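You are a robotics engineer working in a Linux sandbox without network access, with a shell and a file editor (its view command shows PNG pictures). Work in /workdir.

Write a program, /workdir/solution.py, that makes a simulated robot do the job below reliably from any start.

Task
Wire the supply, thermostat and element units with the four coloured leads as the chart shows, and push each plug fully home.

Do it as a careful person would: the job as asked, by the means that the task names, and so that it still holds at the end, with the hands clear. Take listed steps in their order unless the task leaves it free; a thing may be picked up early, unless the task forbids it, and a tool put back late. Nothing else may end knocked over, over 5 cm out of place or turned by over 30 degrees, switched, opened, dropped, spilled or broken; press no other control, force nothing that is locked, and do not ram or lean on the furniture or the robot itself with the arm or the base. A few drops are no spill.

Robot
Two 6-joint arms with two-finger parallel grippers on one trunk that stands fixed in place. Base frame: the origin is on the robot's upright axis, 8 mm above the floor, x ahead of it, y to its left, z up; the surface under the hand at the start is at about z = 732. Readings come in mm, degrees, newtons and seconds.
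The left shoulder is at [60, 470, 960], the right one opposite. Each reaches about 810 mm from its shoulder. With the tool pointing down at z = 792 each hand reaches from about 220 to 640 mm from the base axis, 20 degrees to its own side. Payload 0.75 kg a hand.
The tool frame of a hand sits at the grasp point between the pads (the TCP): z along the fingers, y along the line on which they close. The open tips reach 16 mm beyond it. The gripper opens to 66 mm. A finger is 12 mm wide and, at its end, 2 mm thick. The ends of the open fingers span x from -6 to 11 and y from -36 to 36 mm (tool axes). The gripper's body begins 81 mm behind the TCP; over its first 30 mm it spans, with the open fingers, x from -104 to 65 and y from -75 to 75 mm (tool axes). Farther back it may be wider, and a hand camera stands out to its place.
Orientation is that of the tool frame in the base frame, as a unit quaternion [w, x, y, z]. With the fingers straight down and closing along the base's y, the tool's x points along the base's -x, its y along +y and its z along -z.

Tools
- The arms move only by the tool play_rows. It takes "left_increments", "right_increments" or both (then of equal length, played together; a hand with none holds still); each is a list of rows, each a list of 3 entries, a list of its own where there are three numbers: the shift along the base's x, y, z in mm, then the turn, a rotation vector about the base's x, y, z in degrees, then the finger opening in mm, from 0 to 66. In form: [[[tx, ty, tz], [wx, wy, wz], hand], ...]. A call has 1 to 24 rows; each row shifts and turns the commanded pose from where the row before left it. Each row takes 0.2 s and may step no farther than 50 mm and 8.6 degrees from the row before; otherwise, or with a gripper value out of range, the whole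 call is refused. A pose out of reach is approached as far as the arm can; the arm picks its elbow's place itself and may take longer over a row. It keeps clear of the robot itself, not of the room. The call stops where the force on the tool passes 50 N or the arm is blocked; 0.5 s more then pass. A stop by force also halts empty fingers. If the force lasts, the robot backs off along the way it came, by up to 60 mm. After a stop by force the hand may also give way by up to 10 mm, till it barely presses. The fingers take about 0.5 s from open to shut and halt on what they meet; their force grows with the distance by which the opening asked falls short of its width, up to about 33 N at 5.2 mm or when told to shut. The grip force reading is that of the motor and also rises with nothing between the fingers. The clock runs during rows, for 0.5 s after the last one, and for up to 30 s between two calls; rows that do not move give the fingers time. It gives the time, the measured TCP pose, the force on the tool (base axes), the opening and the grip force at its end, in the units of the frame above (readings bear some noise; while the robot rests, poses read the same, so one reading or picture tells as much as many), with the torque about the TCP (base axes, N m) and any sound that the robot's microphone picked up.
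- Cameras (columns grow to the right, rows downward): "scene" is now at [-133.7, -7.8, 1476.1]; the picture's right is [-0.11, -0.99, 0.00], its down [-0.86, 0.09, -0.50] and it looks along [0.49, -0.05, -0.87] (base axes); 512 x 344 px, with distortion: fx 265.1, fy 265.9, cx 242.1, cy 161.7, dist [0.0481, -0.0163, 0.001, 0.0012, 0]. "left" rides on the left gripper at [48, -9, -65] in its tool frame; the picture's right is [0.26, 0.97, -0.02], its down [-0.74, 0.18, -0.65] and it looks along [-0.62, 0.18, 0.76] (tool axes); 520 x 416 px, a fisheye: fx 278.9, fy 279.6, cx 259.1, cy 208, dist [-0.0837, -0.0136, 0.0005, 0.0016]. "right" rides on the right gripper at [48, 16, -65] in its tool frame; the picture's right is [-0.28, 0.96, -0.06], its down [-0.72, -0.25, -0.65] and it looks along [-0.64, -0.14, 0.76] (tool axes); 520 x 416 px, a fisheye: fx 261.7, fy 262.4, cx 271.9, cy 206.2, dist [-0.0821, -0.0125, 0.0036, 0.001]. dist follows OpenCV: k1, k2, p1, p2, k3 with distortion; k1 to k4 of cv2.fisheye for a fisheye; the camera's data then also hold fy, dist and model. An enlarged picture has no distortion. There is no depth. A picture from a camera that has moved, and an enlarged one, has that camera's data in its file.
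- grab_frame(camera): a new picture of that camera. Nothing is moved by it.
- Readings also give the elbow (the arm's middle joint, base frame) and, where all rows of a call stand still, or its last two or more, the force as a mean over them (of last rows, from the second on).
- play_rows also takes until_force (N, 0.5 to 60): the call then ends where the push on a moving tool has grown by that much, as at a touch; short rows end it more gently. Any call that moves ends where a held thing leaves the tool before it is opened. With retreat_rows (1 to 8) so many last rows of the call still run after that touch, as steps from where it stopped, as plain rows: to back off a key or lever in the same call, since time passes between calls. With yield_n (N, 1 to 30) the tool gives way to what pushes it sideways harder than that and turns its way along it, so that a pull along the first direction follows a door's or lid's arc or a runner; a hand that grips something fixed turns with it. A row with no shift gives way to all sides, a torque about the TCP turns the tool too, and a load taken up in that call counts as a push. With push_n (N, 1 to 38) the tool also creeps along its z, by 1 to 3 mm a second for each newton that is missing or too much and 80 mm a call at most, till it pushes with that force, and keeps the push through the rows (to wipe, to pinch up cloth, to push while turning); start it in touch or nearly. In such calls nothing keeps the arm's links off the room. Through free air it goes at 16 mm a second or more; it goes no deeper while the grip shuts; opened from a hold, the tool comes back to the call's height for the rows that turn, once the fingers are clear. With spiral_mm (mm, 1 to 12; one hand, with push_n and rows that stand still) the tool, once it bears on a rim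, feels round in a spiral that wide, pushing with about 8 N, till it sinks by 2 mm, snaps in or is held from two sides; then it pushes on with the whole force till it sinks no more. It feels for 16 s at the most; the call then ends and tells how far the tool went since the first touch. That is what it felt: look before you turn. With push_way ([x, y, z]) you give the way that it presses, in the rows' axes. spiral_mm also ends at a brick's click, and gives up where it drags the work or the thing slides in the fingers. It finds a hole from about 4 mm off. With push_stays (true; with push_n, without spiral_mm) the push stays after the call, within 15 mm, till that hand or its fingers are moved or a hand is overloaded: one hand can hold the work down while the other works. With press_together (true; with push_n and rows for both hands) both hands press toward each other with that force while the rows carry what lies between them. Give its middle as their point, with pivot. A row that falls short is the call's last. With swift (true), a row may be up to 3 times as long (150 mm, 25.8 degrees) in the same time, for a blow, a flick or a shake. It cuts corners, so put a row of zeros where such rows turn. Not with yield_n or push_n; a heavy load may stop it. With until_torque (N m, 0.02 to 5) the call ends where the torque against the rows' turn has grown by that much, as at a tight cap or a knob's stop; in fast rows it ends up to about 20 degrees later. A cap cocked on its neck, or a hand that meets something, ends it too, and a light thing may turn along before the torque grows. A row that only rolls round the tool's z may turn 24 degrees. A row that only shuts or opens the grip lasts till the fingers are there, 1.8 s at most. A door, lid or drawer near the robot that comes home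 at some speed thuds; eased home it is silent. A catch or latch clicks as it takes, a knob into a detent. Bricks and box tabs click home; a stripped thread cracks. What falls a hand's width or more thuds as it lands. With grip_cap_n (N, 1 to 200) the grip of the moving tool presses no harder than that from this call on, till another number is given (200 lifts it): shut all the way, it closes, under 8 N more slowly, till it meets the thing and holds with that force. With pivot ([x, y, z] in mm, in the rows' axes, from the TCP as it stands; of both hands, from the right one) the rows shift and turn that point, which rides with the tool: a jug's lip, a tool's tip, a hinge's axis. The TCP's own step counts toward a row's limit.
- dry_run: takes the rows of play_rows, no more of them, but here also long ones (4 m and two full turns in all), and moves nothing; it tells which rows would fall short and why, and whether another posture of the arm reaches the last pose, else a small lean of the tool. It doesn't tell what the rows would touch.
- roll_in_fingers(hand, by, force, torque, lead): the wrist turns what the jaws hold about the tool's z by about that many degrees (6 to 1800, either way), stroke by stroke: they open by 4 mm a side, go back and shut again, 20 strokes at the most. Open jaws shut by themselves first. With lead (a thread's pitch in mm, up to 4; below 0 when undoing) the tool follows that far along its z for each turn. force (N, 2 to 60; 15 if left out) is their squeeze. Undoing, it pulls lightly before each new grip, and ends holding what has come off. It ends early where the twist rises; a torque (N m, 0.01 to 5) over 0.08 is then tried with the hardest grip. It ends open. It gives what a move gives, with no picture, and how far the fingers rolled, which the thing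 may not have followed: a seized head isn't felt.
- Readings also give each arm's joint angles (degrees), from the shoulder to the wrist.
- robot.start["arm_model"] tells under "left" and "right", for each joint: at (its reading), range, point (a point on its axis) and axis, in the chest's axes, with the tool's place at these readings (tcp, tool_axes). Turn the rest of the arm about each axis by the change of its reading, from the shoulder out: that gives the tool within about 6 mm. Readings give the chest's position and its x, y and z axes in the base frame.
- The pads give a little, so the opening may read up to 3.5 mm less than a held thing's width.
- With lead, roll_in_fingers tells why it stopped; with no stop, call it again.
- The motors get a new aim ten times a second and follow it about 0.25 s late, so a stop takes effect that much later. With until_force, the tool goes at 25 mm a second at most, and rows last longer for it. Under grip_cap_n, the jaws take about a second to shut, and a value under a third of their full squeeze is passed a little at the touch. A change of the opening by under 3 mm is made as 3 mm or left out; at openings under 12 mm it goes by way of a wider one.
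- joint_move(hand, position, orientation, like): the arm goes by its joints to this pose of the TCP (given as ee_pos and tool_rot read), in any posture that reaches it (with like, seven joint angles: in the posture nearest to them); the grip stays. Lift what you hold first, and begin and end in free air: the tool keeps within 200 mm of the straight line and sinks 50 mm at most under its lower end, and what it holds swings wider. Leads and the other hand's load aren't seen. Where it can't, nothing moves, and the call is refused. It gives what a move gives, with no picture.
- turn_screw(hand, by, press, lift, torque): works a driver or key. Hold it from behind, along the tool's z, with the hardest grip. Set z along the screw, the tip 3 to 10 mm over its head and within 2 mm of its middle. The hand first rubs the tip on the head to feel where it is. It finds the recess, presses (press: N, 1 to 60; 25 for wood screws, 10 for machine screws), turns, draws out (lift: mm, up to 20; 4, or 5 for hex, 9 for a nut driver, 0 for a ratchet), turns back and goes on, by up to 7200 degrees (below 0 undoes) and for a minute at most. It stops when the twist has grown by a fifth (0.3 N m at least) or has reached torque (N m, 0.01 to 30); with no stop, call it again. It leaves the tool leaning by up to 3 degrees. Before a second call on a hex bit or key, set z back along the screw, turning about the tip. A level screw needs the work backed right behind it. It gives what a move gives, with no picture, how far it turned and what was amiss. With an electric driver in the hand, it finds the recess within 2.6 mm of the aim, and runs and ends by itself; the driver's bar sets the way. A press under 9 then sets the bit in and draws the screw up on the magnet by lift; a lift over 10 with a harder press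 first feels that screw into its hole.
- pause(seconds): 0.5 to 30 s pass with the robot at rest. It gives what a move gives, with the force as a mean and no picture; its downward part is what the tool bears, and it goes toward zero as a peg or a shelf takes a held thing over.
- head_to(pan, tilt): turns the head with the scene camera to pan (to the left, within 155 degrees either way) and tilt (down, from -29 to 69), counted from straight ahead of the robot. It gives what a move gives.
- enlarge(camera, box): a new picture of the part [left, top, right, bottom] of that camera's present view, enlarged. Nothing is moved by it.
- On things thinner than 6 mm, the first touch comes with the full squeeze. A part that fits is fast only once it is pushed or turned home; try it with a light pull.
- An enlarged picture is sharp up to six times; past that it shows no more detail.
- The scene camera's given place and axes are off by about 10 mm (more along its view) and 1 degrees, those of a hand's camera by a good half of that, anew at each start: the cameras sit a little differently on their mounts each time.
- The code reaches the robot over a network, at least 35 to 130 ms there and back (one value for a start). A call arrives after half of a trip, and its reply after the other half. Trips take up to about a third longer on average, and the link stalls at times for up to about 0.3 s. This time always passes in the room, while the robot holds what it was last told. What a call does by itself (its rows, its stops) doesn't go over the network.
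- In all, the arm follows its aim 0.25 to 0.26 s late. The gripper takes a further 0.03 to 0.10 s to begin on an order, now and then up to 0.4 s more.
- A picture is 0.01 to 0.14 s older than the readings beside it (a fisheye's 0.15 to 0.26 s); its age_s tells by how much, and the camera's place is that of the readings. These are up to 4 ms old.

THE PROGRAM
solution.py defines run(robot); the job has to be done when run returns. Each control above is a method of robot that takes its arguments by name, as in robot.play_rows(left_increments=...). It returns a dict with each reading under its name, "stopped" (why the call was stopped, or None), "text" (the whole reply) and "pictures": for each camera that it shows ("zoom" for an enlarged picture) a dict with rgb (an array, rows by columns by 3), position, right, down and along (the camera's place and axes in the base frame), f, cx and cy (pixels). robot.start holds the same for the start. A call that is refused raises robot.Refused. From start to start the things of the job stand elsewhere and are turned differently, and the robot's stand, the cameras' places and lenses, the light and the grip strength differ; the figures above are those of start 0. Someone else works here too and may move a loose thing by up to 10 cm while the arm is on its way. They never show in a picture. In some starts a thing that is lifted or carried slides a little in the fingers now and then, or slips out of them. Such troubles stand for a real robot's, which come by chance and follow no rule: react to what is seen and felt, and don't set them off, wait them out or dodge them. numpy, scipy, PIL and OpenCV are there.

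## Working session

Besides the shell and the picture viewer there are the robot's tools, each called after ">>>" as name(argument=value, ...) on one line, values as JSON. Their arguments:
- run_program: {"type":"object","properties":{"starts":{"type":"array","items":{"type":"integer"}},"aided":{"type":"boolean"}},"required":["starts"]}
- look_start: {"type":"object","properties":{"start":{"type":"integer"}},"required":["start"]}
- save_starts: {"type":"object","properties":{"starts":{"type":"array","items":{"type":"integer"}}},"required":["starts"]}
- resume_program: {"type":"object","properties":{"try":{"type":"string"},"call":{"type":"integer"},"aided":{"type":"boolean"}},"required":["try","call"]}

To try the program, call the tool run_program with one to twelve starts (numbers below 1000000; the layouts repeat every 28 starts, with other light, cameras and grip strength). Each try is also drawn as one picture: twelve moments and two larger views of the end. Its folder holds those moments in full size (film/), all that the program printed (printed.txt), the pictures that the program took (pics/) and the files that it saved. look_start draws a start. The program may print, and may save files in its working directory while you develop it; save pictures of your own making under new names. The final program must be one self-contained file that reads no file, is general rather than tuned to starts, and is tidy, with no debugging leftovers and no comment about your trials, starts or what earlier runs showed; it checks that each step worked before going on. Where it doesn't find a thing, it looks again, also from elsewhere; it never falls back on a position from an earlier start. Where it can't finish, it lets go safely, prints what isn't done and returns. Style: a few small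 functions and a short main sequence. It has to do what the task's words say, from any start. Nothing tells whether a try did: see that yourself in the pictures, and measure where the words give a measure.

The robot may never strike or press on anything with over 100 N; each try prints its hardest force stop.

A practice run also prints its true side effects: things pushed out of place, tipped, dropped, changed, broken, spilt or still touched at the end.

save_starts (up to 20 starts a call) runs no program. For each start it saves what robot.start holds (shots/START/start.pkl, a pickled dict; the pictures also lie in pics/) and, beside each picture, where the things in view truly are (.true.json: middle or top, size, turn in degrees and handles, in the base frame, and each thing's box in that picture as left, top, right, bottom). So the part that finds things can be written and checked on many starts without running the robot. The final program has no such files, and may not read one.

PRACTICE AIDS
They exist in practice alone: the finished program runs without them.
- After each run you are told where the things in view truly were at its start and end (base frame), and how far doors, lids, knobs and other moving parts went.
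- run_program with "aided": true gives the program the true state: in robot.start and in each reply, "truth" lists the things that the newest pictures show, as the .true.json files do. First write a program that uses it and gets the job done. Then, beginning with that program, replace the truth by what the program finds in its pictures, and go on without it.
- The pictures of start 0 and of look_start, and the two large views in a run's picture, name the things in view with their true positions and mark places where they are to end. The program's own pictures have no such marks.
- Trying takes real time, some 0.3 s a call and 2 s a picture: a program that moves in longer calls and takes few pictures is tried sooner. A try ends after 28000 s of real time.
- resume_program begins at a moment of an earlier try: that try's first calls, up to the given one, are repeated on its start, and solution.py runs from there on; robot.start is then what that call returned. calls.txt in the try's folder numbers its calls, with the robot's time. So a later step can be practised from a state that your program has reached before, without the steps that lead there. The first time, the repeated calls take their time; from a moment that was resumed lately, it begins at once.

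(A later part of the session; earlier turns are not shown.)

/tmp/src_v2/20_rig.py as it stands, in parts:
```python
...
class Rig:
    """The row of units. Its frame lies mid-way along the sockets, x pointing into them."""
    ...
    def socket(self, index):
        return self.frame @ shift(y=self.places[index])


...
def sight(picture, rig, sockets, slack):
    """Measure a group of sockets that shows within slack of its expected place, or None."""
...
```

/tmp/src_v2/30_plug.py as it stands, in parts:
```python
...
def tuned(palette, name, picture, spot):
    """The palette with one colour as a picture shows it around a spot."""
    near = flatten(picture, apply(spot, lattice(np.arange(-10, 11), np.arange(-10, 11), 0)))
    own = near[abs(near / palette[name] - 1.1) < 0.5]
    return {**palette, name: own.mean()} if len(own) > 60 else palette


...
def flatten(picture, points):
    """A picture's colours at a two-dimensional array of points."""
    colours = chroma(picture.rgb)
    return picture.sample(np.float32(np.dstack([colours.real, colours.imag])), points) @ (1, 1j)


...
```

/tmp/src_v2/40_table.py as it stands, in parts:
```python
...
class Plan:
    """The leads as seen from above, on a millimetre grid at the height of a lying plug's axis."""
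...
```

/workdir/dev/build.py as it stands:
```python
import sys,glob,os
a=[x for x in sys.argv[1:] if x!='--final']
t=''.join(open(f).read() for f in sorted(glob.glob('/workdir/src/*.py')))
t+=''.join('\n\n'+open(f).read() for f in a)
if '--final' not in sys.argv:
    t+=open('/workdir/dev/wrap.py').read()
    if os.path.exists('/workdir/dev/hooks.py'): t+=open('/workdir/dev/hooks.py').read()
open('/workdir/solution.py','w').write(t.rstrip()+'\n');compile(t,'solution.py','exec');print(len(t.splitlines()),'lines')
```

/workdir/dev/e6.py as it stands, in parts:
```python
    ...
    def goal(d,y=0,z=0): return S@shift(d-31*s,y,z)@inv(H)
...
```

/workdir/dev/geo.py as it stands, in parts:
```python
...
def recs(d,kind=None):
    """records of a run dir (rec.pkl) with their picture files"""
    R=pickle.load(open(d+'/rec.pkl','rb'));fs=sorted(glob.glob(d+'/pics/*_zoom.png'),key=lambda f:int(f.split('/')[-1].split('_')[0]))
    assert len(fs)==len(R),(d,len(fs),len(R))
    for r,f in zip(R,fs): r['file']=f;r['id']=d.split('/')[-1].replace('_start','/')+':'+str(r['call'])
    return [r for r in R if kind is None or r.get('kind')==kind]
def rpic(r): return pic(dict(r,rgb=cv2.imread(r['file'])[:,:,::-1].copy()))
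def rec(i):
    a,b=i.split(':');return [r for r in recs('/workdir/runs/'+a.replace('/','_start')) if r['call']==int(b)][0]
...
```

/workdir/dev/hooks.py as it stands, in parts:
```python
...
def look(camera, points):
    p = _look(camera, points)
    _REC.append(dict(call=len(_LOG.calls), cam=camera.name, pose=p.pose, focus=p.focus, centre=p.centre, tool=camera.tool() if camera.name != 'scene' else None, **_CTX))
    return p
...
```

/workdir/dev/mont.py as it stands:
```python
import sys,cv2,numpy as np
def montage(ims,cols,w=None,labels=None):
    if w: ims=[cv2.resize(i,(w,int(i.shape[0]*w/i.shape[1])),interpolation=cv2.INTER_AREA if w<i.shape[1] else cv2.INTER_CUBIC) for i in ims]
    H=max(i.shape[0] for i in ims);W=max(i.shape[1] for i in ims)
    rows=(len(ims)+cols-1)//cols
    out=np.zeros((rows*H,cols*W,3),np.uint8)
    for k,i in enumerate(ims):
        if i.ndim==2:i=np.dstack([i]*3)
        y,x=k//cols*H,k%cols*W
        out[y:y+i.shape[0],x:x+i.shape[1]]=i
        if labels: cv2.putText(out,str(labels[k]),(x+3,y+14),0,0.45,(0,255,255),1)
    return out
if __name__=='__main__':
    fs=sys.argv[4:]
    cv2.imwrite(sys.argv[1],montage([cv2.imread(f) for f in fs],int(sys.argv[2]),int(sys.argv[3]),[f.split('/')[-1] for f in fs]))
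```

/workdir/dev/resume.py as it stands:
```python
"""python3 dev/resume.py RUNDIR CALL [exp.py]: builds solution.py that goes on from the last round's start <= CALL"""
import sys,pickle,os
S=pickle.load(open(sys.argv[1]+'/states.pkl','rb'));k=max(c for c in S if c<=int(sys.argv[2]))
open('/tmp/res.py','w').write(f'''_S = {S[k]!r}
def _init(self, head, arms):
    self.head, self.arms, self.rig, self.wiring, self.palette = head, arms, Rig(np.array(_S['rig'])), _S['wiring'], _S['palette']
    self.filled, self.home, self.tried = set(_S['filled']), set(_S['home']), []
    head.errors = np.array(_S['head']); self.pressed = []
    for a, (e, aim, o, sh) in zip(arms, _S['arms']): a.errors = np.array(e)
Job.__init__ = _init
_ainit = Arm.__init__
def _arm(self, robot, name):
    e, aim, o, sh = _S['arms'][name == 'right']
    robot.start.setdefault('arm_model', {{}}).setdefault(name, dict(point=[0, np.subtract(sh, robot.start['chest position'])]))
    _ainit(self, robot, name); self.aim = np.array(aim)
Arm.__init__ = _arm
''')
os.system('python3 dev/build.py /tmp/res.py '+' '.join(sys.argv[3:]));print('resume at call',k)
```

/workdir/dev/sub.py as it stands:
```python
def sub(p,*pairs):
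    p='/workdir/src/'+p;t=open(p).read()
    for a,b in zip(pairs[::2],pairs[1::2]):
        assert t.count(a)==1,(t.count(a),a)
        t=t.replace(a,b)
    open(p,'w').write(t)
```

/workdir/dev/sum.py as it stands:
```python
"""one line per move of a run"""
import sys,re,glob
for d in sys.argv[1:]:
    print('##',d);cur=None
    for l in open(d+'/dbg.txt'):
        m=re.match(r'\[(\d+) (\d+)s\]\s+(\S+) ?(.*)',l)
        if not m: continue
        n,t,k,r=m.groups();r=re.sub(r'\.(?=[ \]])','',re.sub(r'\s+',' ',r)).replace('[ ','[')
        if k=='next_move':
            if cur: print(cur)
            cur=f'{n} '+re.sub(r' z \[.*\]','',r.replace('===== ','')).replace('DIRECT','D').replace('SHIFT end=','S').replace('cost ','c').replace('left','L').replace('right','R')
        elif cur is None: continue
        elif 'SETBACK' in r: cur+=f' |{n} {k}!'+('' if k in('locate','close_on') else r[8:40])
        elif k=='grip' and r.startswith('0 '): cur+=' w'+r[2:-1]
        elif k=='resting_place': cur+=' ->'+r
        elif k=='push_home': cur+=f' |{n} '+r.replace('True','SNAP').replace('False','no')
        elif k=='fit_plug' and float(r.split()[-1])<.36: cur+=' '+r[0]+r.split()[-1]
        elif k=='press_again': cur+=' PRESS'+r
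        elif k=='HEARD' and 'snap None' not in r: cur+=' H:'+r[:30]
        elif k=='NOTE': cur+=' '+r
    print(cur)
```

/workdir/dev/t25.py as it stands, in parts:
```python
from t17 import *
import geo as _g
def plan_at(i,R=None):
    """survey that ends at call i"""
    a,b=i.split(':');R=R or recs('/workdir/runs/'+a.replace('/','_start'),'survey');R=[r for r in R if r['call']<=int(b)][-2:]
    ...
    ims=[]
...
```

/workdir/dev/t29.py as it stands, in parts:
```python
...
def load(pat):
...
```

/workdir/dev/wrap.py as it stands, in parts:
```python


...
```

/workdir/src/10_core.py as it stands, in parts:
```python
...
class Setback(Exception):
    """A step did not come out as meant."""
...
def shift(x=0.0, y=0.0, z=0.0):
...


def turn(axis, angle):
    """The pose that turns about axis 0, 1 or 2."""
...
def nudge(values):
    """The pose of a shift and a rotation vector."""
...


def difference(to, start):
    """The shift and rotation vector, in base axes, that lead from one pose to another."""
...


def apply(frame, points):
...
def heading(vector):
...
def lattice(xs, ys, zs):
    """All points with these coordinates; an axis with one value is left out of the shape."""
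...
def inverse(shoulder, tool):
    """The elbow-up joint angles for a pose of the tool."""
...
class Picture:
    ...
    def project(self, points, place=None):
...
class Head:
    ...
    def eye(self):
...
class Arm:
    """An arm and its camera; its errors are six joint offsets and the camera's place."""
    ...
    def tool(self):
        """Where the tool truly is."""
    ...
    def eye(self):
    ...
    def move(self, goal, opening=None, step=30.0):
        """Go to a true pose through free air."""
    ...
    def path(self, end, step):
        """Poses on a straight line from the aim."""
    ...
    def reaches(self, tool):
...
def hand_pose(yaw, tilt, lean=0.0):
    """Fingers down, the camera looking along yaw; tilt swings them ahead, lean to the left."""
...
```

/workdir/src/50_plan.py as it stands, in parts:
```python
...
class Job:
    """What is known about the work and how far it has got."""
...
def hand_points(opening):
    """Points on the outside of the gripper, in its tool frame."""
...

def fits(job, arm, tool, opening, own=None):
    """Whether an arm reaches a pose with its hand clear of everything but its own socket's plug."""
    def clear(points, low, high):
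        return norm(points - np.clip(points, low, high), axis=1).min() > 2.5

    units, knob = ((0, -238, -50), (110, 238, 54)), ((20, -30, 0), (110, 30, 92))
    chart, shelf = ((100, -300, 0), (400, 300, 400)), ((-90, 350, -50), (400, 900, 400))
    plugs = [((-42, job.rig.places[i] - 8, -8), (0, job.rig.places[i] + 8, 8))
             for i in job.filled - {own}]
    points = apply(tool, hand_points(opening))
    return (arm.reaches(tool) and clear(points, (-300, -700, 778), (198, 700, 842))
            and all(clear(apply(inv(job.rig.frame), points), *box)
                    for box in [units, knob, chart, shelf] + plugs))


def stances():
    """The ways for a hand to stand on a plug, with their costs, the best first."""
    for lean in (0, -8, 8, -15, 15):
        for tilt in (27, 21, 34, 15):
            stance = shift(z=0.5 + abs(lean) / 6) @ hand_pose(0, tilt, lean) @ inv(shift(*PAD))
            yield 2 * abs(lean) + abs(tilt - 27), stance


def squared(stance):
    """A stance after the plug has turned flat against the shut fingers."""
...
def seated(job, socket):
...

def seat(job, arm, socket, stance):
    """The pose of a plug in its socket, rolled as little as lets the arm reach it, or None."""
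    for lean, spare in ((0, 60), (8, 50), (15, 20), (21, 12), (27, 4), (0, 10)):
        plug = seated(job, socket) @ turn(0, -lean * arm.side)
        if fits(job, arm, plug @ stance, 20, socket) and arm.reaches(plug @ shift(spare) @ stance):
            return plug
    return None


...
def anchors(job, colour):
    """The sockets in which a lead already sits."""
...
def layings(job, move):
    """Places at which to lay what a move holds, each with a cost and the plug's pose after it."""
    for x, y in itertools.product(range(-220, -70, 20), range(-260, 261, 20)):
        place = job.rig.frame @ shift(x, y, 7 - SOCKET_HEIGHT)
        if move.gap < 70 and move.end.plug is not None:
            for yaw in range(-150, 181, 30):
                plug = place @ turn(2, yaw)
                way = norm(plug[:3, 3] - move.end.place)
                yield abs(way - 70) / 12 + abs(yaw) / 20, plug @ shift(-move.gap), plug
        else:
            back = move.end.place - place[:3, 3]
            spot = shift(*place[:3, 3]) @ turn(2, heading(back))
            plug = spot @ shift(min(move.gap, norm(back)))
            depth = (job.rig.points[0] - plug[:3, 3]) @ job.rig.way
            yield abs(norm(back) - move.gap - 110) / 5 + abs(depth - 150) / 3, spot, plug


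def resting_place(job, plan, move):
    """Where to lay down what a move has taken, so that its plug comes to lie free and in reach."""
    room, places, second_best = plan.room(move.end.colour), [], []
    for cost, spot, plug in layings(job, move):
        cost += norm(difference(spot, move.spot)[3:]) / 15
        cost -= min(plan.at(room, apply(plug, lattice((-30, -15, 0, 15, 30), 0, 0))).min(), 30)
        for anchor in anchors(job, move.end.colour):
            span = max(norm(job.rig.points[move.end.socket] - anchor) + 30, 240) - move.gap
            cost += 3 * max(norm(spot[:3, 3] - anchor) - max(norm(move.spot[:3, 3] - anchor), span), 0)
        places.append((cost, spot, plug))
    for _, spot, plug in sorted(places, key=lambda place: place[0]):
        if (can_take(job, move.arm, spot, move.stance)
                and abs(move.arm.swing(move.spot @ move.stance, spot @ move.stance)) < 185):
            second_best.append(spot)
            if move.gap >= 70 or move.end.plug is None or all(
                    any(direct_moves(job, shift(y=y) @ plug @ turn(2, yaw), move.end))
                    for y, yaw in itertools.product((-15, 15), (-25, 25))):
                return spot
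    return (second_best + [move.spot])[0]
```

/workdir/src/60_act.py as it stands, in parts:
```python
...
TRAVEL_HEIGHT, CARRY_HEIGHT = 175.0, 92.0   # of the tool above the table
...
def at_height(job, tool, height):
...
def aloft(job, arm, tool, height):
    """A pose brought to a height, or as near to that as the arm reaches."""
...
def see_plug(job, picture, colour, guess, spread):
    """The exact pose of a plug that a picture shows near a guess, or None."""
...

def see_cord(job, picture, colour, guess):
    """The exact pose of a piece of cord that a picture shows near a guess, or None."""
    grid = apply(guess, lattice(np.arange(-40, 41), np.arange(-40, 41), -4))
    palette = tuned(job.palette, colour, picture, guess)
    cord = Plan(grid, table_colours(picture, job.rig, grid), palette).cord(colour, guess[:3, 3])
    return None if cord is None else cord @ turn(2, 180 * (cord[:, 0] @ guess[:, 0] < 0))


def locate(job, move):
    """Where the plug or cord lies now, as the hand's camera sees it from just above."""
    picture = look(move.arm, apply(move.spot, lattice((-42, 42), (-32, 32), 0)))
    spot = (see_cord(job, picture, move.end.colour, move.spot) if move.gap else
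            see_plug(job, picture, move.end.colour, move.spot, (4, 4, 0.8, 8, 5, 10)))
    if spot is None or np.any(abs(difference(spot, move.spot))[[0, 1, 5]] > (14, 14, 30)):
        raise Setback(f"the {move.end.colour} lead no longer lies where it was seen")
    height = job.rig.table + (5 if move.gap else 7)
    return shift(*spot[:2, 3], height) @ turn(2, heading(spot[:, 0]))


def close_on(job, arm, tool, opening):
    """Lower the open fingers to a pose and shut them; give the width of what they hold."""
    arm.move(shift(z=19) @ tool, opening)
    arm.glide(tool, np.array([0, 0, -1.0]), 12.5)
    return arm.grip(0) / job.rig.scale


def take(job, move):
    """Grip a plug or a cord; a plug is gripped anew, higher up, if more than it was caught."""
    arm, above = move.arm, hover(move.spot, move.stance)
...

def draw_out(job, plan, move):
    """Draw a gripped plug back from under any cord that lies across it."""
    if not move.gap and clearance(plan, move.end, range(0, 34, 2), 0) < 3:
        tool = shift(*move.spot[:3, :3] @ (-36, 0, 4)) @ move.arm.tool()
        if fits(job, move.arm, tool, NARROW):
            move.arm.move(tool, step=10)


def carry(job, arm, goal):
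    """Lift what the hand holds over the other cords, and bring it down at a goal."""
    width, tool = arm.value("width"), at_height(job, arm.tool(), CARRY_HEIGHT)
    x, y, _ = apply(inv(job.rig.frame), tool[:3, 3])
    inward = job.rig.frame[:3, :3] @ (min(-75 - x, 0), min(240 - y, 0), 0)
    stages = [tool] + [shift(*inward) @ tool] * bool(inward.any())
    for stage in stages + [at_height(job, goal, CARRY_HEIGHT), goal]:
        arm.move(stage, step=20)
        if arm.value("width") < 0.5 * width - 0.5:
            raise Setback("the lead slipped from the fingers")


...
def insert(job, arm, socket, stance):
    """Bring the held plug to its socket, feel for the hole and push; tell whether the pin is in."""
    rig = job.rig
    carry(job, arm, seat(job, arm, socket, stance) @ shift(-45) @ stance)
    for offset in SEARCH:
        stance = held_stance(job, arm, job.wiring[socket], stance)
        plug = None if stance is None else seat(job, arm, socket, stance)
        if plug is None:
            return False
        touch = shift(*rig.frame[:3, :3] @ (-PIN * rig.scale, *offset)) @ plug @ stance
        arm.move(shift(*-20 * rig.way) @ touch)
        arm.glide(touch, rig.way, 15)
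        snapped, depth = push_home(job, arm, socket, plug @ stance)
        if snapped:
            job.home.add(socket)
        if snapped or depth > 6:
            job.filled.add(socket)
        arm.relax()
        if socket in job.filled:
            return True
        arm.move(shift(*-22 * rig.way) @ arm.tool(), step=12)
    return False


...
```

```bash
cd /workdir; python3 dev/sum.py runs/033_start18 | cut -c1-170 | head -34; python3 dev/t25.py $(python3 dev/sum.py runs/033_start18 | grep -E '^[0-9]+ blue' | head -6 | awk '{print "033/18:"$1}')
```

```text
## runs/033_start18
17 red 4 R D [360 26 738 60] c8 w12.3 |54 SNAP [1.5 -0.01 -1.14]
64 green 7 R D [362 -184 738 -75] c534 w12.3 |100 SNAP [1.69 -0.58 -1.08]
110 green 2 L D [275 183 738 95] c7 w12.6 |144 SNAP [-0.15 -0.36 -0.05]
154 blue 6 R D [264 -282 738 -110] c630 w12.6 |190 SNAP [1.19 -0.54 -1.94]
200 blue 1 R S38? [256 -150 738 -177] c187 w1.4 ->[390 -181 738 170]
225 blue 1 R S38? [258 -183 738 -175] c212 w0.3 ->[392 -221 738 168]
250 blue 1 R S38? [259 -206 738 -172] c237 w0.3 ->[391 -201 738 -177]
275 blue 1 R S62? [283 -206 738 -168] c274 w0.0 ->[413 -240 738 171]
300 blue 1 R S38? [261 -237 738 -174] c287 |304 locate!
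314 blue 1 R S62? [285 -233 738 -167] c324 |318 locate!
328 blue 1 R S86? [305 -227 738 -162] c361 w0.0 ->[413 -240 738 178]
353 blue 1 R S110? [328 -217 738 -166] c398 w0.0 ->[413 -240 738 178]
378 blue 1 R S38? [260 -233 738 -171] c497 |382 locate!
392 blue 1 R S62? [284 -228 738 -162] c534 w0.0 ->[413 -240 738 178]
417 blue 1 R S86? [305 -223 738 -159] c571 w0.0 ->[391 -201 738 -168]
442 blue 1 R S98? [316 -206 738 -158] c492 |446 locate!
456 blue 1 R S122? [339 -197 738 -176] c529 w2.5 ->[433 -239 738 175]
481 blue 1 R S122? [340 -205 738 180] c664 w2.5 ->[393 -241 738 179]
506 blue 1 R S110? [328 -214 738 -154] c725 w0.0 ->[428 -159 738 -157]
529 blue 1 R S38? [259 -208 738 179] c672 w1.7 ->[391 -201 738 -179]
554 blue 1 R S62? [283 -206 738 177] c709 |558 locate!
568 blue 1 R S86? [307 -205 738 -173] c746 |572 locate!
582 blue 1 R S38? [259 -205 738 180] c857 w0.0 ->[391 -201 738 -179]
607 blue 1 R S62? [283 -209 738 -180] c894 |611 locate!
621 blue 1 R S86? [307 -207 738 -171] c931 |625 locate!
635 blue 1 R S122? [340 -202 738 -167] c974 |639 locate!
649 blue 1 R S38? [259 -209 738 180] c1067 w0.0 ->[391 -201 738 -178]
674 blue 1 R S62? [283 -209 738 179] c1104 |678 locate!
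688 blue 1 R S86? [307 -207 738 -172] c1141 |692 locate!
702 blue 1 R S122? [340 -202 738 -168] c1184 |706 locate!
716 blue 1 R S38? [259 -208 738 179] c1277 w0.0 ->[391 -201 738 -179]
741 blue 1 R S62? [283 -210 738 -179] c1314 |745 locate!
755 blue 1 R S122? [343 -202 738 -167] c1369 |759 locate!
```

View /workdir/view/m.png

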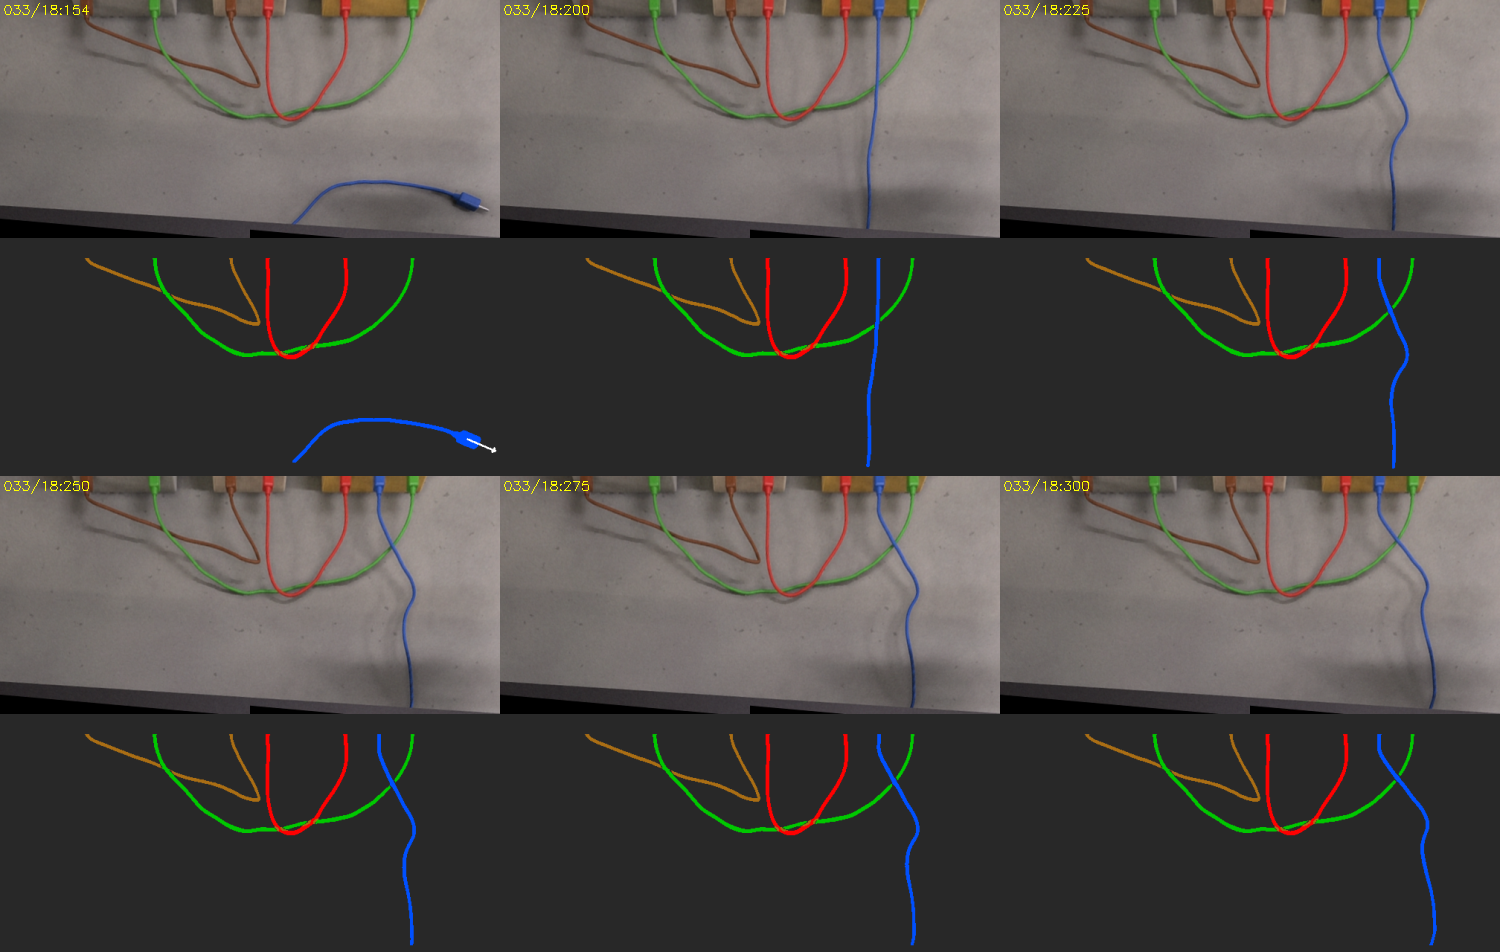

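```bash
cd /workdir && python3 - <<'EOF'
import sys;sys.path.insert(0,'dev')
from geo import *
r=rec('032/24:223');S=pickle.load(open('runs/032_start24/states.pkl','rb'));s=S[max(S)]
arm=Arm.__new__(Arm);arm.side=-1;arm.errors=np.array(s['arms'][1][0]);arm.shoulder=np.array(s['arms'][1][3])
job=Job.__new__(Job);job.rig=Rig(r['rig']);job.filled=r['filled']
print(r['stance'])
for st in (r['stance'],squared(inv(nudge(np.array([-.54,-.29,.11,-.34,.06,.69])))@r['stance'])):
  for lean in (0,8):
    T=seated(job,7)@turn(0,lean)@st;P=apply(inv(job.rig.frame),apply(T,hand_points(20)))
    g=norm(P-np.clip(P,(0,-238,-50),(110,238,54)),axis=1);print(lean,fits(job,arm,T,20,7),arm.reaches(T),inverse(arm.shoulder,T)-arm.errors[:6],g.min(),P[g.argmin()])
EOF
```

```text
[[-0.97 -0.    0.26 -0.34]
 [ 0.    1.    0.    0.  ]
 [-0.26 -0.   -0.97 13.35]
 [ 0.    0.    0.    1.  ]]
0 False True [ 38.15  38.97  85.08 -11.52  47.96  51.34] 0.5823163852509765 [  -0.58 -175.93   51.18]
8 False True [35.57 36.18 90.96 -3.62 38.7  45.37] 1.2751205875671907 [  -0.58 -183.36   55.13]
0 False True [ 38.13  39.03  85.01 -11.58  47.93  51.35] 0.09763091157896042 [  -0.1  -175.93   51.08]
8 False True [35.55 36.23 90.89 -3.68 38.67 45.39] 1.0448848488031404 [  -0.1  -183.35   55.04]
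```

```bash
cd /workdir && python3 - <<'EOF'
import sys,re;sys.path.insert(0,'dev')
from sub import sub
sub('50_plan.py',
'def fits(job, arm, tool, opening, own=None):','def fits(job, arm, tool, opening, own=None, margin=2.5):',
'axis=1).min() > 2.5','axis=1).min() > margin',
'for tilt in (27, 21, 34, 15):','for tilt in (27, 21, 34, 18):',
'def seat(job, arm, socket, stance):','def seat(job, arm, socket, stance, margin=2.5):',
'''        if fits(job, arm, plug @ stance, 20, socket) and arm.reaches(plug @ shift(spare) @ stance):
''','''        if (fits(job, arm, plug @ stance, 20, socket, margin)
                and arm.reaches(plug @ shift(spare) @ stance)):
''',
'''            depth = (job.rig.points[0] - plug[:3, 3]) @ job.rig.way
            yield abs(norm(back) - move.gap - 110) / 5 + abs(depth - 150) / 3, spot, plug
''','''            x, y, _ = apply(inv(job.rig.socket(move.end.socket)), plug[:3, 3])
            yield abs(norm(back) - move.gap - 110) / 5 + abs(x + 150) / 3 + abs(y) / 12, spot, plug
''')
sub('60_act.py',
'else seat(job, arm, socket, stance)','else seat(job, arm, socket, stance, margin=0)',
'''def carry(job, arm, goal):
''','''def hoist(job, move):
    """Raise a gripped cord as high as its plugged end allows, if its other end has stayed out of
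    sight after a pull: that draws a plug which hangs over the edge up onto the table."""
    pulls = sum(earlier.end.socket == move.end.socket and earlier.end.plug is None
                for earlier in job.tried)
    for anchor in anchors(job, move.end.colour) if move.end.plug is None and pulls > 1 else []:
        upright = hand_pose(heading(-move.arm.tool()[:, 0]), 0)
        top = shift(*anchor - 75 * job.rig.way) @ turn(1, -20) @ upright
        move.arm.move(at_height(job, move.arm.tool(), CARRY_HEIGHT), step=20)
        move.arm.move(aloft(job, move.arm, top, norm(move.spot[:3, 3] - anchor) - 15), step=15)


def carry(job, arm, goal):
''',
'''    draw_out(job, plan, move)
    if not (move''','''    draw_out(job, plan, move)
    hoist(job, move)
    if not (move''')
EOF
python3 dev/resume.py runs/033_start18 200
```

```text
1303 lines
resume at call 195
```

```bash
cd /workdir && head -3 runs/033_start18/calls.txt; wc -l runs/033_start18/calls.txt; sed -n '440,450p' runs/033_start18/calls.txt
```

```text
1 0.1 s grab_frame
2 0.2 s grab_frame
3 2.2 s play_rows
1219 runs/033_start18/calls.txt
440 475.3 s play_rows
441 476.6 s play_rows
442 478.6 s play_rows
443 480.4 s play_rows
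444 482.8 s play_rows
445 482.9 s enlarge
446 483.3 s enlarge
447 483.7 s enlarge
448 484.2 s enlarge
449 484.4 s enlarge
450 489.9 s play_rows
```

>>> resume_program(try="033_start18", call=444)

```text
start 18: the program ran to its end; ended at 1517 s after 663 calls; force stops 1, the hardest at 50 N; side effects: none; picture: runs/034_start18/film.png
truly, at the start (base frame, mm): blue lead middle [235.0, -61.0, 739.0]; blue plug middle [194.0, 169.0, 743.0], turned 69.0 degrees; blue plug middle [261.0, -289.0, 743.0], turned -26.0 degrees; red lead middle [340.0, 51.0, 741.0]; red plug middle [348.0, 214.0, 743.0], turned 113.0 degrees; red plug middle [293.0, -103.0, 743.0], turned -107.0 degrees; green lead middle [307.0, 50.0, 739.0]; green plug middle [252.0, 289.0, 743.0], turned -14.0 degrees; green plug middle [362.0, -189.0, 743.0], turned 107.0 degrees; brown lead middle [443.0, 44.0, 739.0]; brown plug middle [378.0, 211.0, 743.0], turned -93.0 degrees; brown plug middle [381.0, -124.0, 743.0], turned -75.0 degrees
truly, at the end (base frame, mm): blue lead middle [325.0, -134.0, 774.0]; blue plug middle [167.0, -125.0, 663.0], turned -58.0 degrees; blue plug middle [500.0, -137.0, 779.0], turned 159.0 degrees; red lead middle [404.0, -45.0, 765.0]; red plug middle [491.0, 4.0, 780.0], turned 92.0 degrees; red plug middle [497.0, -94.0, 779.0], turned 124.0 degrees; green lead middle [396.0, -21.0, 756.0]; green plug middle [482.0, 149.0, 779.0], turned -49.0 degrees; green plug middle [503.0, -180.0, 779.0], turned 145.0 degrees; brown lead middle [413.0, 98.0, 774.0]; brown plug middle [476.0, 235.0, 779.0], turned -85.0 degrees; brown plug middle [487.0, 52.0, 779.0], turned 96.0 degrees
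gain: the blue lead no longer lies where it was seen.
Trying again: the blue lead no longer lies where it was seen.
Trying again: the blue lead no longer lies where it was seen.
Trying again: the blue lead no longer lies where it was seen.
Trying again: the blue lead no longer lies where it was seen.
Trying again: the blue lead no longer lies where it was seen.
Trying again: the blue lead no longer lies where it was seen.
Trying again: the blue lead no longer lies where it was seen.
Trying again: the blue lead no longer lies where it was seen.
Trying again: the blue lead no longer lies where it was seen.
Trying again: the blue lead no longer lies where it was seen.
Trying again: the blue lead no longer lies where it was seen.
Trying again: the blue lead no longer lies where it was seen.
Trying again: the blue lead no longer lies where it was seen.
Trying again: the blue lead no longer lies where it was seen.
Trying again: the blue lead no longer lies where it was seen.
Trying again: the blue lead no longer lies where it was seen.
Trying again: the blue lead no longer lies where it was seen.
Trying again: the blue lead no longer lies where it was seen.
Trying again: the blue lead no longer lies where it was seen.
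Trying again: the blue lead no longer lies where it was seen.
Trying again: the blue lead no longer lies where it was seen.
Trying again: the blue lead no longer lies where it was seen.
Trying again: the blue lead no longer lies where it was seen.
Trying again: the blue lead no longer lies where it was seen.
Trying again: the blue lead no longer lies where it was seen.
Trying again: the blue lead no longer lies where it was seen.
Trying again: the blue lead no longer lies where it was seen.
Trying again: the blue lead no longer lies where it was seen.
Trying again: the blue lead no longer lies where it was seen.
Trying again: the blue lead no longer lies where it was seen.
Trying again: the blue lead no longer lies where it was seen.
Trying again: the blue lead no longer lies where it was seen.
Trying again: the blue lead no longer lies where it was seen.
Trying again: the blue lead no longer lies where it was seen.
Trying again: the blue lead no longer lies where it was seen.
Trying again: the blue lead no longer lies where it was seen.
Trying again: the blue lead no longer lies where it was seen.
Trying again: the blue lead no longer lies where it was seen.
Trying again: the blue lead no longer lies where it was seen.
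Not plugged home: supply N.
```

```bash
cd /workdir; python3 dev/sum.py runs/034_start18 | cut -c1-130 | head -14; python3 dev/sum.py runs/034_start18 | grep -v 'locate!'; grep -E ' locate \[|carry' runs/034_start18/dbg.txt | tr -s ' ' | head; python3 - <<'EOF'
import sys;sys.path.insert(0,'dev')
from geo import *
R=recs('runs/034_start18','locate')[:8];ims=[]
for r in R:
    p=rpic(r);im=cv2.imread(r['file'])
    for z,c in ((-4,(0,255,255)),(10,(0,255,0)),(25,(0,0,255))):
        q=p.project(apply(r['spot'],lattice((-15,15),0,z))).astype(int);cv2.line(im,tuple(q[0]),tuple(q[1]),c,2)
    ims.append(im)
cv2.imwrite('view/m.png',montage(ims,4,330,[r['id'] for r in R]))
EOF
```

```text
## runs/034_start18
11 blue 1 R S38? [256 -150 738 -177] c187 w1.4 ->[367 -142 738 -177]
36 blue 1 R S50? [271 -155 738 -174] c218 w0.0 ->[390 -181 738 171]
63 blue 1 R S38? [257 -130 738 178] c237 |67 locate!
77 blue 1 R S62? [281 -131 738 177] c274 |81 locate!
91 blue 1 R S38? [257 -130 738 178] c397 |95 locate!
105 blue 1 R S62? [281 -131 738 177] c434 |109 locate!
119 blue 1 R S38? [257 -130 738 177] c557 |123 locate!
133 blue 1 R S62? [281 -131 738 177] c594 |137 locate!
147 blue 1 R S38? [257 -130 738 178] c717 |151 locate!
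161 blue 1 R S62? [281 -131 738 177] c754 |165 locate!
175 blue 1 R S38? [257 -130 738 178] c877 |179 locate!
189 blue 1 R S62? [281 -131 738 177] c914 |193 locate!
203 blue 1 R S38? [257 -130 738 177] c1037 |207 locate!
## runs/034_start18
11 blue 1 R S38? [256 -150 738 -177] c187 w1.4 ->[367 -142 738 -177]
36 blue 1 R S50? [271 -155 738 -174] c218 w0.0 ->[390 -181 738 171]
[15 497s] locate [ 0.41 -3.15 -2. 0. 0. 3.93]
[26 511s] carry 1.4 [1.08 0.51 4. ]
[40 533s] locate [ -3.38 -8.35 -2. 0. 0. -11.6 ]
[53 553s] carry 0.0 [1.25 0.04 5.29]
```

View /workdir/view/m.png

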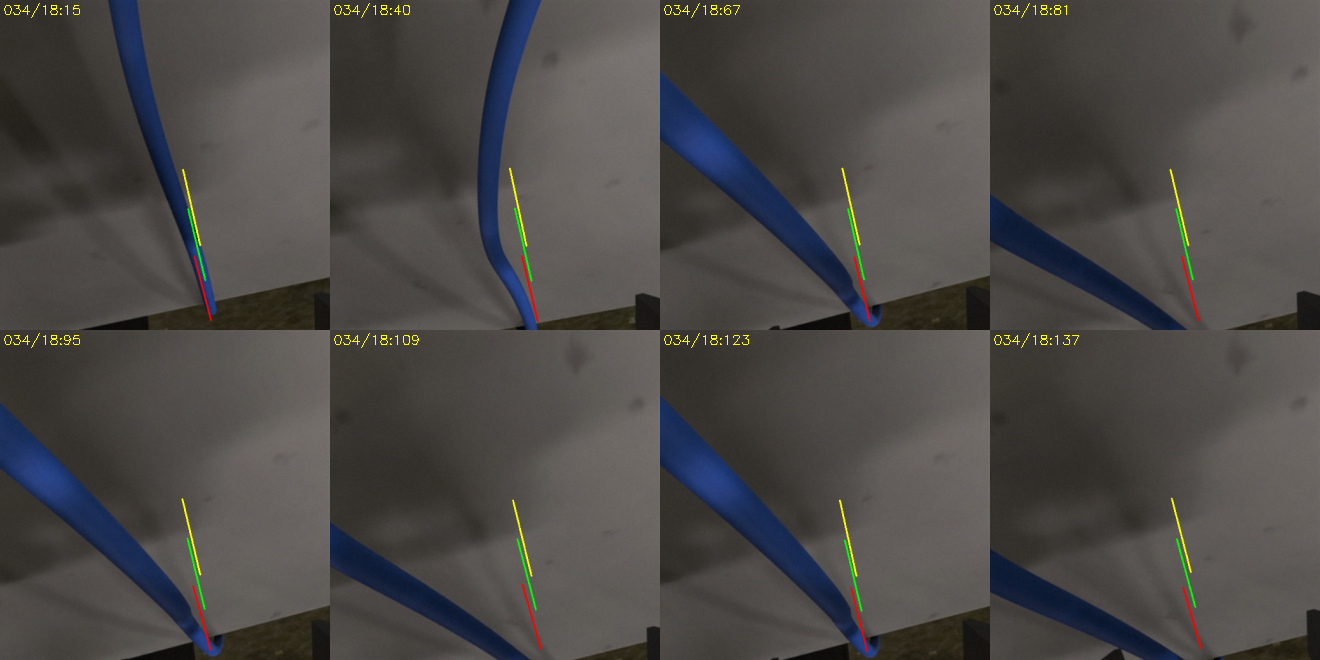

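```bash
cd /workdir && python3 - <<'EOF'
import pickle
st,c=pickle.load(open('runs/034_start18/calls.pkl','rb'))
for k in list(range(22,31))+list(range(46,58)):
    r=c[k-1][2];print(k,r.get('right_ee_pos'),r.get('right_width'),r.get('right_gripper_force'),r.get('right_ft_force'),r.get('heard'))
EOF
cat > solution.py <<'EOF'
def run(robot):
    robot.grab_frame(camera="right"); robot.grab_frame(camera="left")
    robot.enlarge(camera="scene", box=[190, 90, 400, 290])
    robot.enlarge(camera="right", box=[170, 120, 370, 300])
EOF
```

```text
22 [257.8, -138.2, 763.2] 14.0 0.1 [-9.1, -11.1, 14.8] None
23 [257.8, -136.1, 763.3] 1.4 25.2 [0.2, -0.4, 13.2] None
24 [259.4, -137.2, 833.7] 1.4 24.8 [2.5, 1.6, -8.8] None
25 [368.6, -138.0, 832.0] 1.4 25.7 [-11.4, -9.1, 2.4] None
26 [370.8, -135.9, 765.0] 1.4 24.2 [0.8, 1.6, 3.6] None
27 [369.8, -136.9, 763.5] 19.3 0.1 [3.8, 2.4, 5.4] None
28 [383.1, -135.5, 796.4] 19.6 0.1 [0.9, 1.2, -8.0] None
29 [381.9, -137.1, 917.7] 66.1 0.0 [4.9, 3.8, -4.9] None
30 [271.1, -316.8, 989.7] 40.0 0.1 [7.2, 5.7, -0.4] None
46 [277.8, -137.8, 763.9] 14.6 0.0 [-8.4, -8.4, 8.0] None
47 [278.0, -137.5, 763.8] 14.0 0.0 [-9.8, -10.7, 15.4] None
48 [278.8, -136.6, 763.8] 0.0 23.6 [-5.5, -6.9, 12.9] None
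49 [277.0, -137.9, 835.6] 0.0 23.7 [1.8, 1.4, -8.0] None
50 [426.9, -149.0, 950.8] 0.0 23.6 [-6.0, -9.5, -16.1] None
51 [428.2, -152.2, 822.6] 0.0 24.0 [1.2, 1.3, 5.5] None
52 [393.7, -176.9, 835.2] 0.0 23.8 [-11.6, -6.1, 2.7] None
53 [394.4, -176.0, 766.8] 0.0 23.3 [-0.3, 0.7, 5.9] None
54 [394.0, -174.2, 766.1] 17.6 0.0 [9.1, 5.2, 4.3] None
55 [411.0, -177.6, 798.8] 17.9 0.0 [1.6, 0.8, -6.2] None
56 [412.5, -178.7, 918.3] 65.8 0.0 [3.8, 2.4, -5.9] None
57 [263.8, -326.4, 991.0] 39.8 0.0 [7.2, 5.0, 0.6] None
```

>>> resume_program(try="034_start18", call=494)

```text
start 18: the program ran to its end; ended at 547 s after 4 calls; force stops 0; side effects: rig blue lead is still touched; picture: runs/035_start18/film.png
truly, at the start (base frame, mm): blue lead middle [235.0, -61.0, 739.0]; blue plug middle [194.0, 169.0, 743.0], turned 69.0 degrees; blue plug middle [261.0, -289.0, 743.0], turned -26.0 degrees; red lead middle [340.0, 51.0, 741.0]; red plug middle [348.0, 214.0, 743.0], turned 113.0 degrees; red plug middle [293.0, -103.0, 743.0], turned -107.0 degrees; green lead middle [307.0, 50.0, 739.0]; green plug middle [252.0, 289.0, 743.0], turned -14.0 degrees; green plug middle [362.0, -189.0, 743.0], turned 107.0 degrees; brown lead middle [443.0, 44.0, 739.0]; brown plug middle [378.0, 211.0, 743.0], turned -93.0 degrees; brown plug middle [381.0, -124.0, 743.0], turned -75.0 degrees
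truly, at the end (base frame, mm): blue lead middle [408.0, -135.0, 869.0]; blue plug middle [280.0, -124.0, 751.0], turned 38.0 degrees; blue plug middle [500.0, -137.0, 780.0], turned 22.0 degrees; red lead middle [404.0, -45.0, 765.0]; red plug middle [491.0, 4.0, 780.0], turned 92.0 degrees; red plug middle [497.0, -94.0, 779.0], turned 124.0 degrees; green lead middle [396.0, -23.0, 756.0]; green plug middle [482.0, 149.0, 779.0], turned -46.0 degrees; green plug middle [503.0, -180.0, 779.0], turned 142.0 degrees; brown lead middle [413.0, 97.0, 775.0]; brown plug middle [476.0, 235.0, 780.0], turned -85.0 degrees; brown plug middle [487.0, 52.0, 779.0], turned 96.0 degrees; wiring chart middle [740.0, 29.0, 860.0], turned -85.0 degrees
```

```bash
cd /workdir && python3 dev/mont.py view/m.png 2 600 $(ls -d runs/035_start18)/pics/*.png; python3 dev/build.py
```

```text
1288 lines
```

View /workdir/view/m.png

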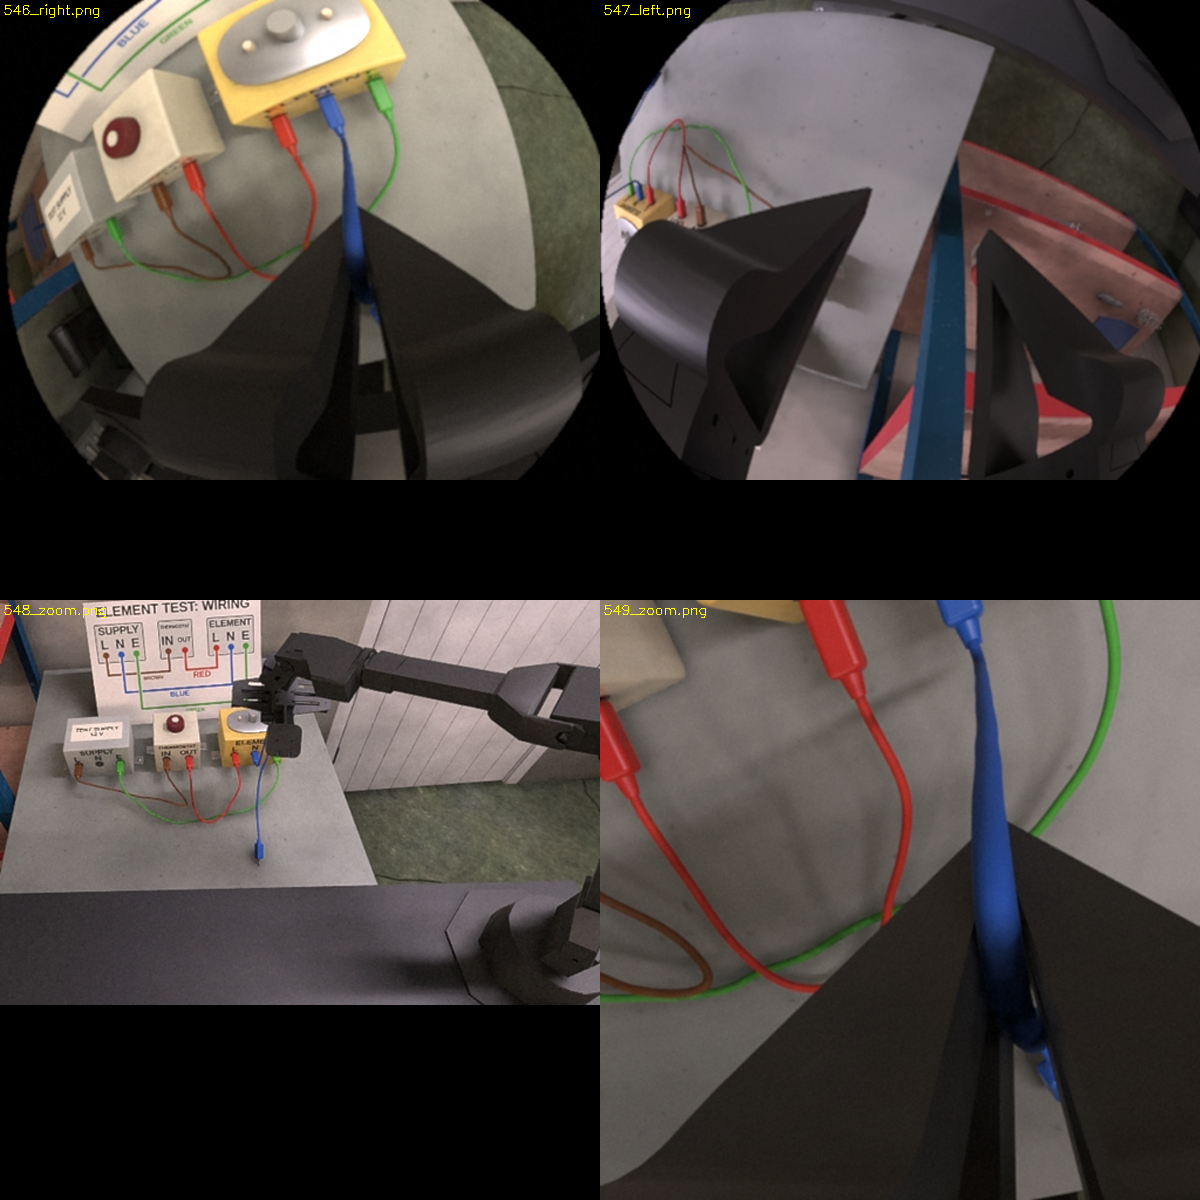

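```bash
cd /workdir; python3 - <<'EOF'
import sys,re;sys.path.insert(0,'dev')
from sub import sub
t=open('src/60_act.py').read()
a=t.index('def hoist');b=t.index('def carry')
t=t[:a]+'''def haul(job, move, anchor):
    """Swing a gripped cord up over its plugged end and down to the side. That draws a plug which
    hangs over the table's edge up onto it, and does not push it back."""
    arm, radius = move.arm, min(norm(move.spot[:3, 3] - anchor) - 58, 215)
    side = np.sign(job.rig.points[move.end.socket][1] - anchor[1])
    yaw = heading(-arm.tool()[:, 0])
    arm.move(at_height(job, arm.tool(), CARRY_HEIGHT), step=20)
    for angle in (0, 30, 60, 85):
        place = anchor + (job.rig.frame @ turn(0, -side * angle))[:3, :3] @ (-75, 0, radius)
        outward = heading(place - arm.shoulder)
        tool = shift(*place) @ turn(2, outward) @ turn(1, -30) @ hand_pose(yaw - outward, 0)
        if arm.reaches(tool):
            arm.move(tool, step=15)


'''+t[b:]
a=t.index('def see_cord');b=t.index('def close_on')
t=t[:a]+'''def see_cord(job, picture, colour, guess):
    """The exact pose of a piece of cord that a picture shows near a guess, or None. As it may be
    in the air, it is sought along the scene camera's line of sight."""
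    sight_line, found = (job.head.eye() - guess)[:3, 3], []
    for height in range(-4, 60, 12):
        spot = shift(*sight_line * height / sight_line[2]) @ guess
        grid = apply(spot, lattice(np.arange(-40, 41), np.arange(-40, 41), 0))
        plan = Plan(grid, flatten(picture, grid), tuned(job.palette, colour, picture, spot))
        cord = plan.cord(colour, spot[:3, 3])
        if cord is not None:
            cord = cord @ turn(2, 180 * (cord[:, 0] @ guess[:, 0] < 0))
            found.append((norm((cord - spot)[:3, 3]) + height / 5, cord))
    return min(found, key=lambda pair: pair[0])[1] if found else None


def locate(job, move):
    """Where to grip the plug or cord, as the hand's camera now sees it from just above."""
    picture = look(move.arm, apply(move.spot, lattice((-42, 42), (-32, 32), (0, 25 * bool(move.gap)))))
    spot = (see_cord(job, picture, move.end.colour, move.spot) if move.gap else
            see_plug(job, picture, move.end.colour, move.spot, (4, 4, 0.8, 8, 5, 10)))
    limits = (40, 40, 40) if move.gap else (14, 14, 30)
    if spot is None or np.any(abs(difference(spot, move.spot))[[0, 1, 5]] > limits):
        raise Setback(f"the {move.end.colour} lead no longer lies where it was seen")
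    height = max(job.rig.table + 5, spot[2, 3] - 15) if move.gap else job.rig.table + 7
    return shift(*spot[:2, 3], height) @ turn(2, heading(spot[:, 0]))


'''+t[b:]
open('src/60_act.py','w').write(t)
sub('60_act.py',
'''    draw_out(job, plan, move)
    hoist(job, move)
''','''    for anchor in anchors(job, move.end.colour):
        ahead, aside, _ = (anchor - move.end.place) @ job.rig.frame[:3, :3]
        if move.end.plug is None and ahead > 200 and abs(aside) < 120:
            return haul(job, move, anchor)
    draw_out(job, plan, move)
''',
'''(min(-75 - x, 0), min(240 - y, 0), 0)''','''(np.clip(x, -115, -75) - x, min(240 - y, 0), 0)''',
'''    """Lift what the hand holds over the other cords, and bring it down at a goal."""''',
'''    """Lift what the hand holds over the other cords, and bring it down at a goal. It is turned
    only where the hand is clear of the units and the slack is far from the table's edge."""''',
'''    stages = [tool] + [shift(*inward) @ tool] * bool(inward.any())
''','''    stages = [tool] + [stage for stage in (shift(*part * inward) @ tool for part in (1, 0.7, 0.4))
                       if arm.reaches(stage) and inward.any()][:1]
''')
EOF
python3 dev/resume.py runs/033_start18 200
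```

```text
1319 lines
resume at call 195
```

>>> resume_program(try="033_start18", call=444)

```text
start 18: the program ran to its end; ended at 581 s after 81 calls; force stops 0; side effects: none; picture: runs/036_start18/film.png
truly, at the start (base frame, mm): blue lead middle [235.0, -61.0, 739.0]; blue plug middle [194.0, 169.0, 743.0], turned 69.0 degrees; blue plug middle [261.0, -289.0, 743.0], turned -26.0 degrees; red lead middle [340.0, 51.0, 741.0]; red plug middle [348.0, 214.0, 743.0], turned 113.0 degrees; red plug middle [293.0, -103.0, 743.0], turned -107.0 degrees; green lead middle [307.0, 50.0, 739.0]; green plug middle [252.0, 289.0, 743.0], turned -14.0 degrees; green plug middle [362.0, -189.0, 743.0], turned 107.0 degrees; brown lead middle [443.0, 44.0, 739.0]; brown plug middle [378.0, 211.0, 743.0], turned -93.0 degrees; brown plug middle [381.0, -124.0, 743.0], turned -75.0 degrees
truly, at the end (base frame, mm): blue lead middle [441.0, 47.0, 784.0]; blue plug middle [479.0, 192.0, 780.0], turned 95.0 degrees; blue plug middle [500.0, -137.0, 780.0], turned 98.0 degrees; red lead middle [404.0, -45.0, 765.0]; red plug middle [491.0, 4.0, 779.0], turned 91.0 degrees; red plug middle [497.0, -94.0, 779.0], turned 125.0 degrees; green lead middle [396.0, -24.0, 755.0]; green plug middle [482.0, 149.0, 779.0], turned -43.0 degrees; green plug middle [503.0, -180.0, 779.0], turned 145.0 degrees; brown lead middle [419.0, 97.0, 766.0]; brown plug middle [476.0, 235.0, 779.0], turned -84.0 degrees; brown plug middle [487.0, 52.0, 779.0], turned 97.0 degrees
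All eight plugs are home.
```

```bash
cd /workdir; rm -rf /tmp/src_v3; cp -r src /tmp/src_v3; python3 dev/build.py
```

```text
1304 lines
```

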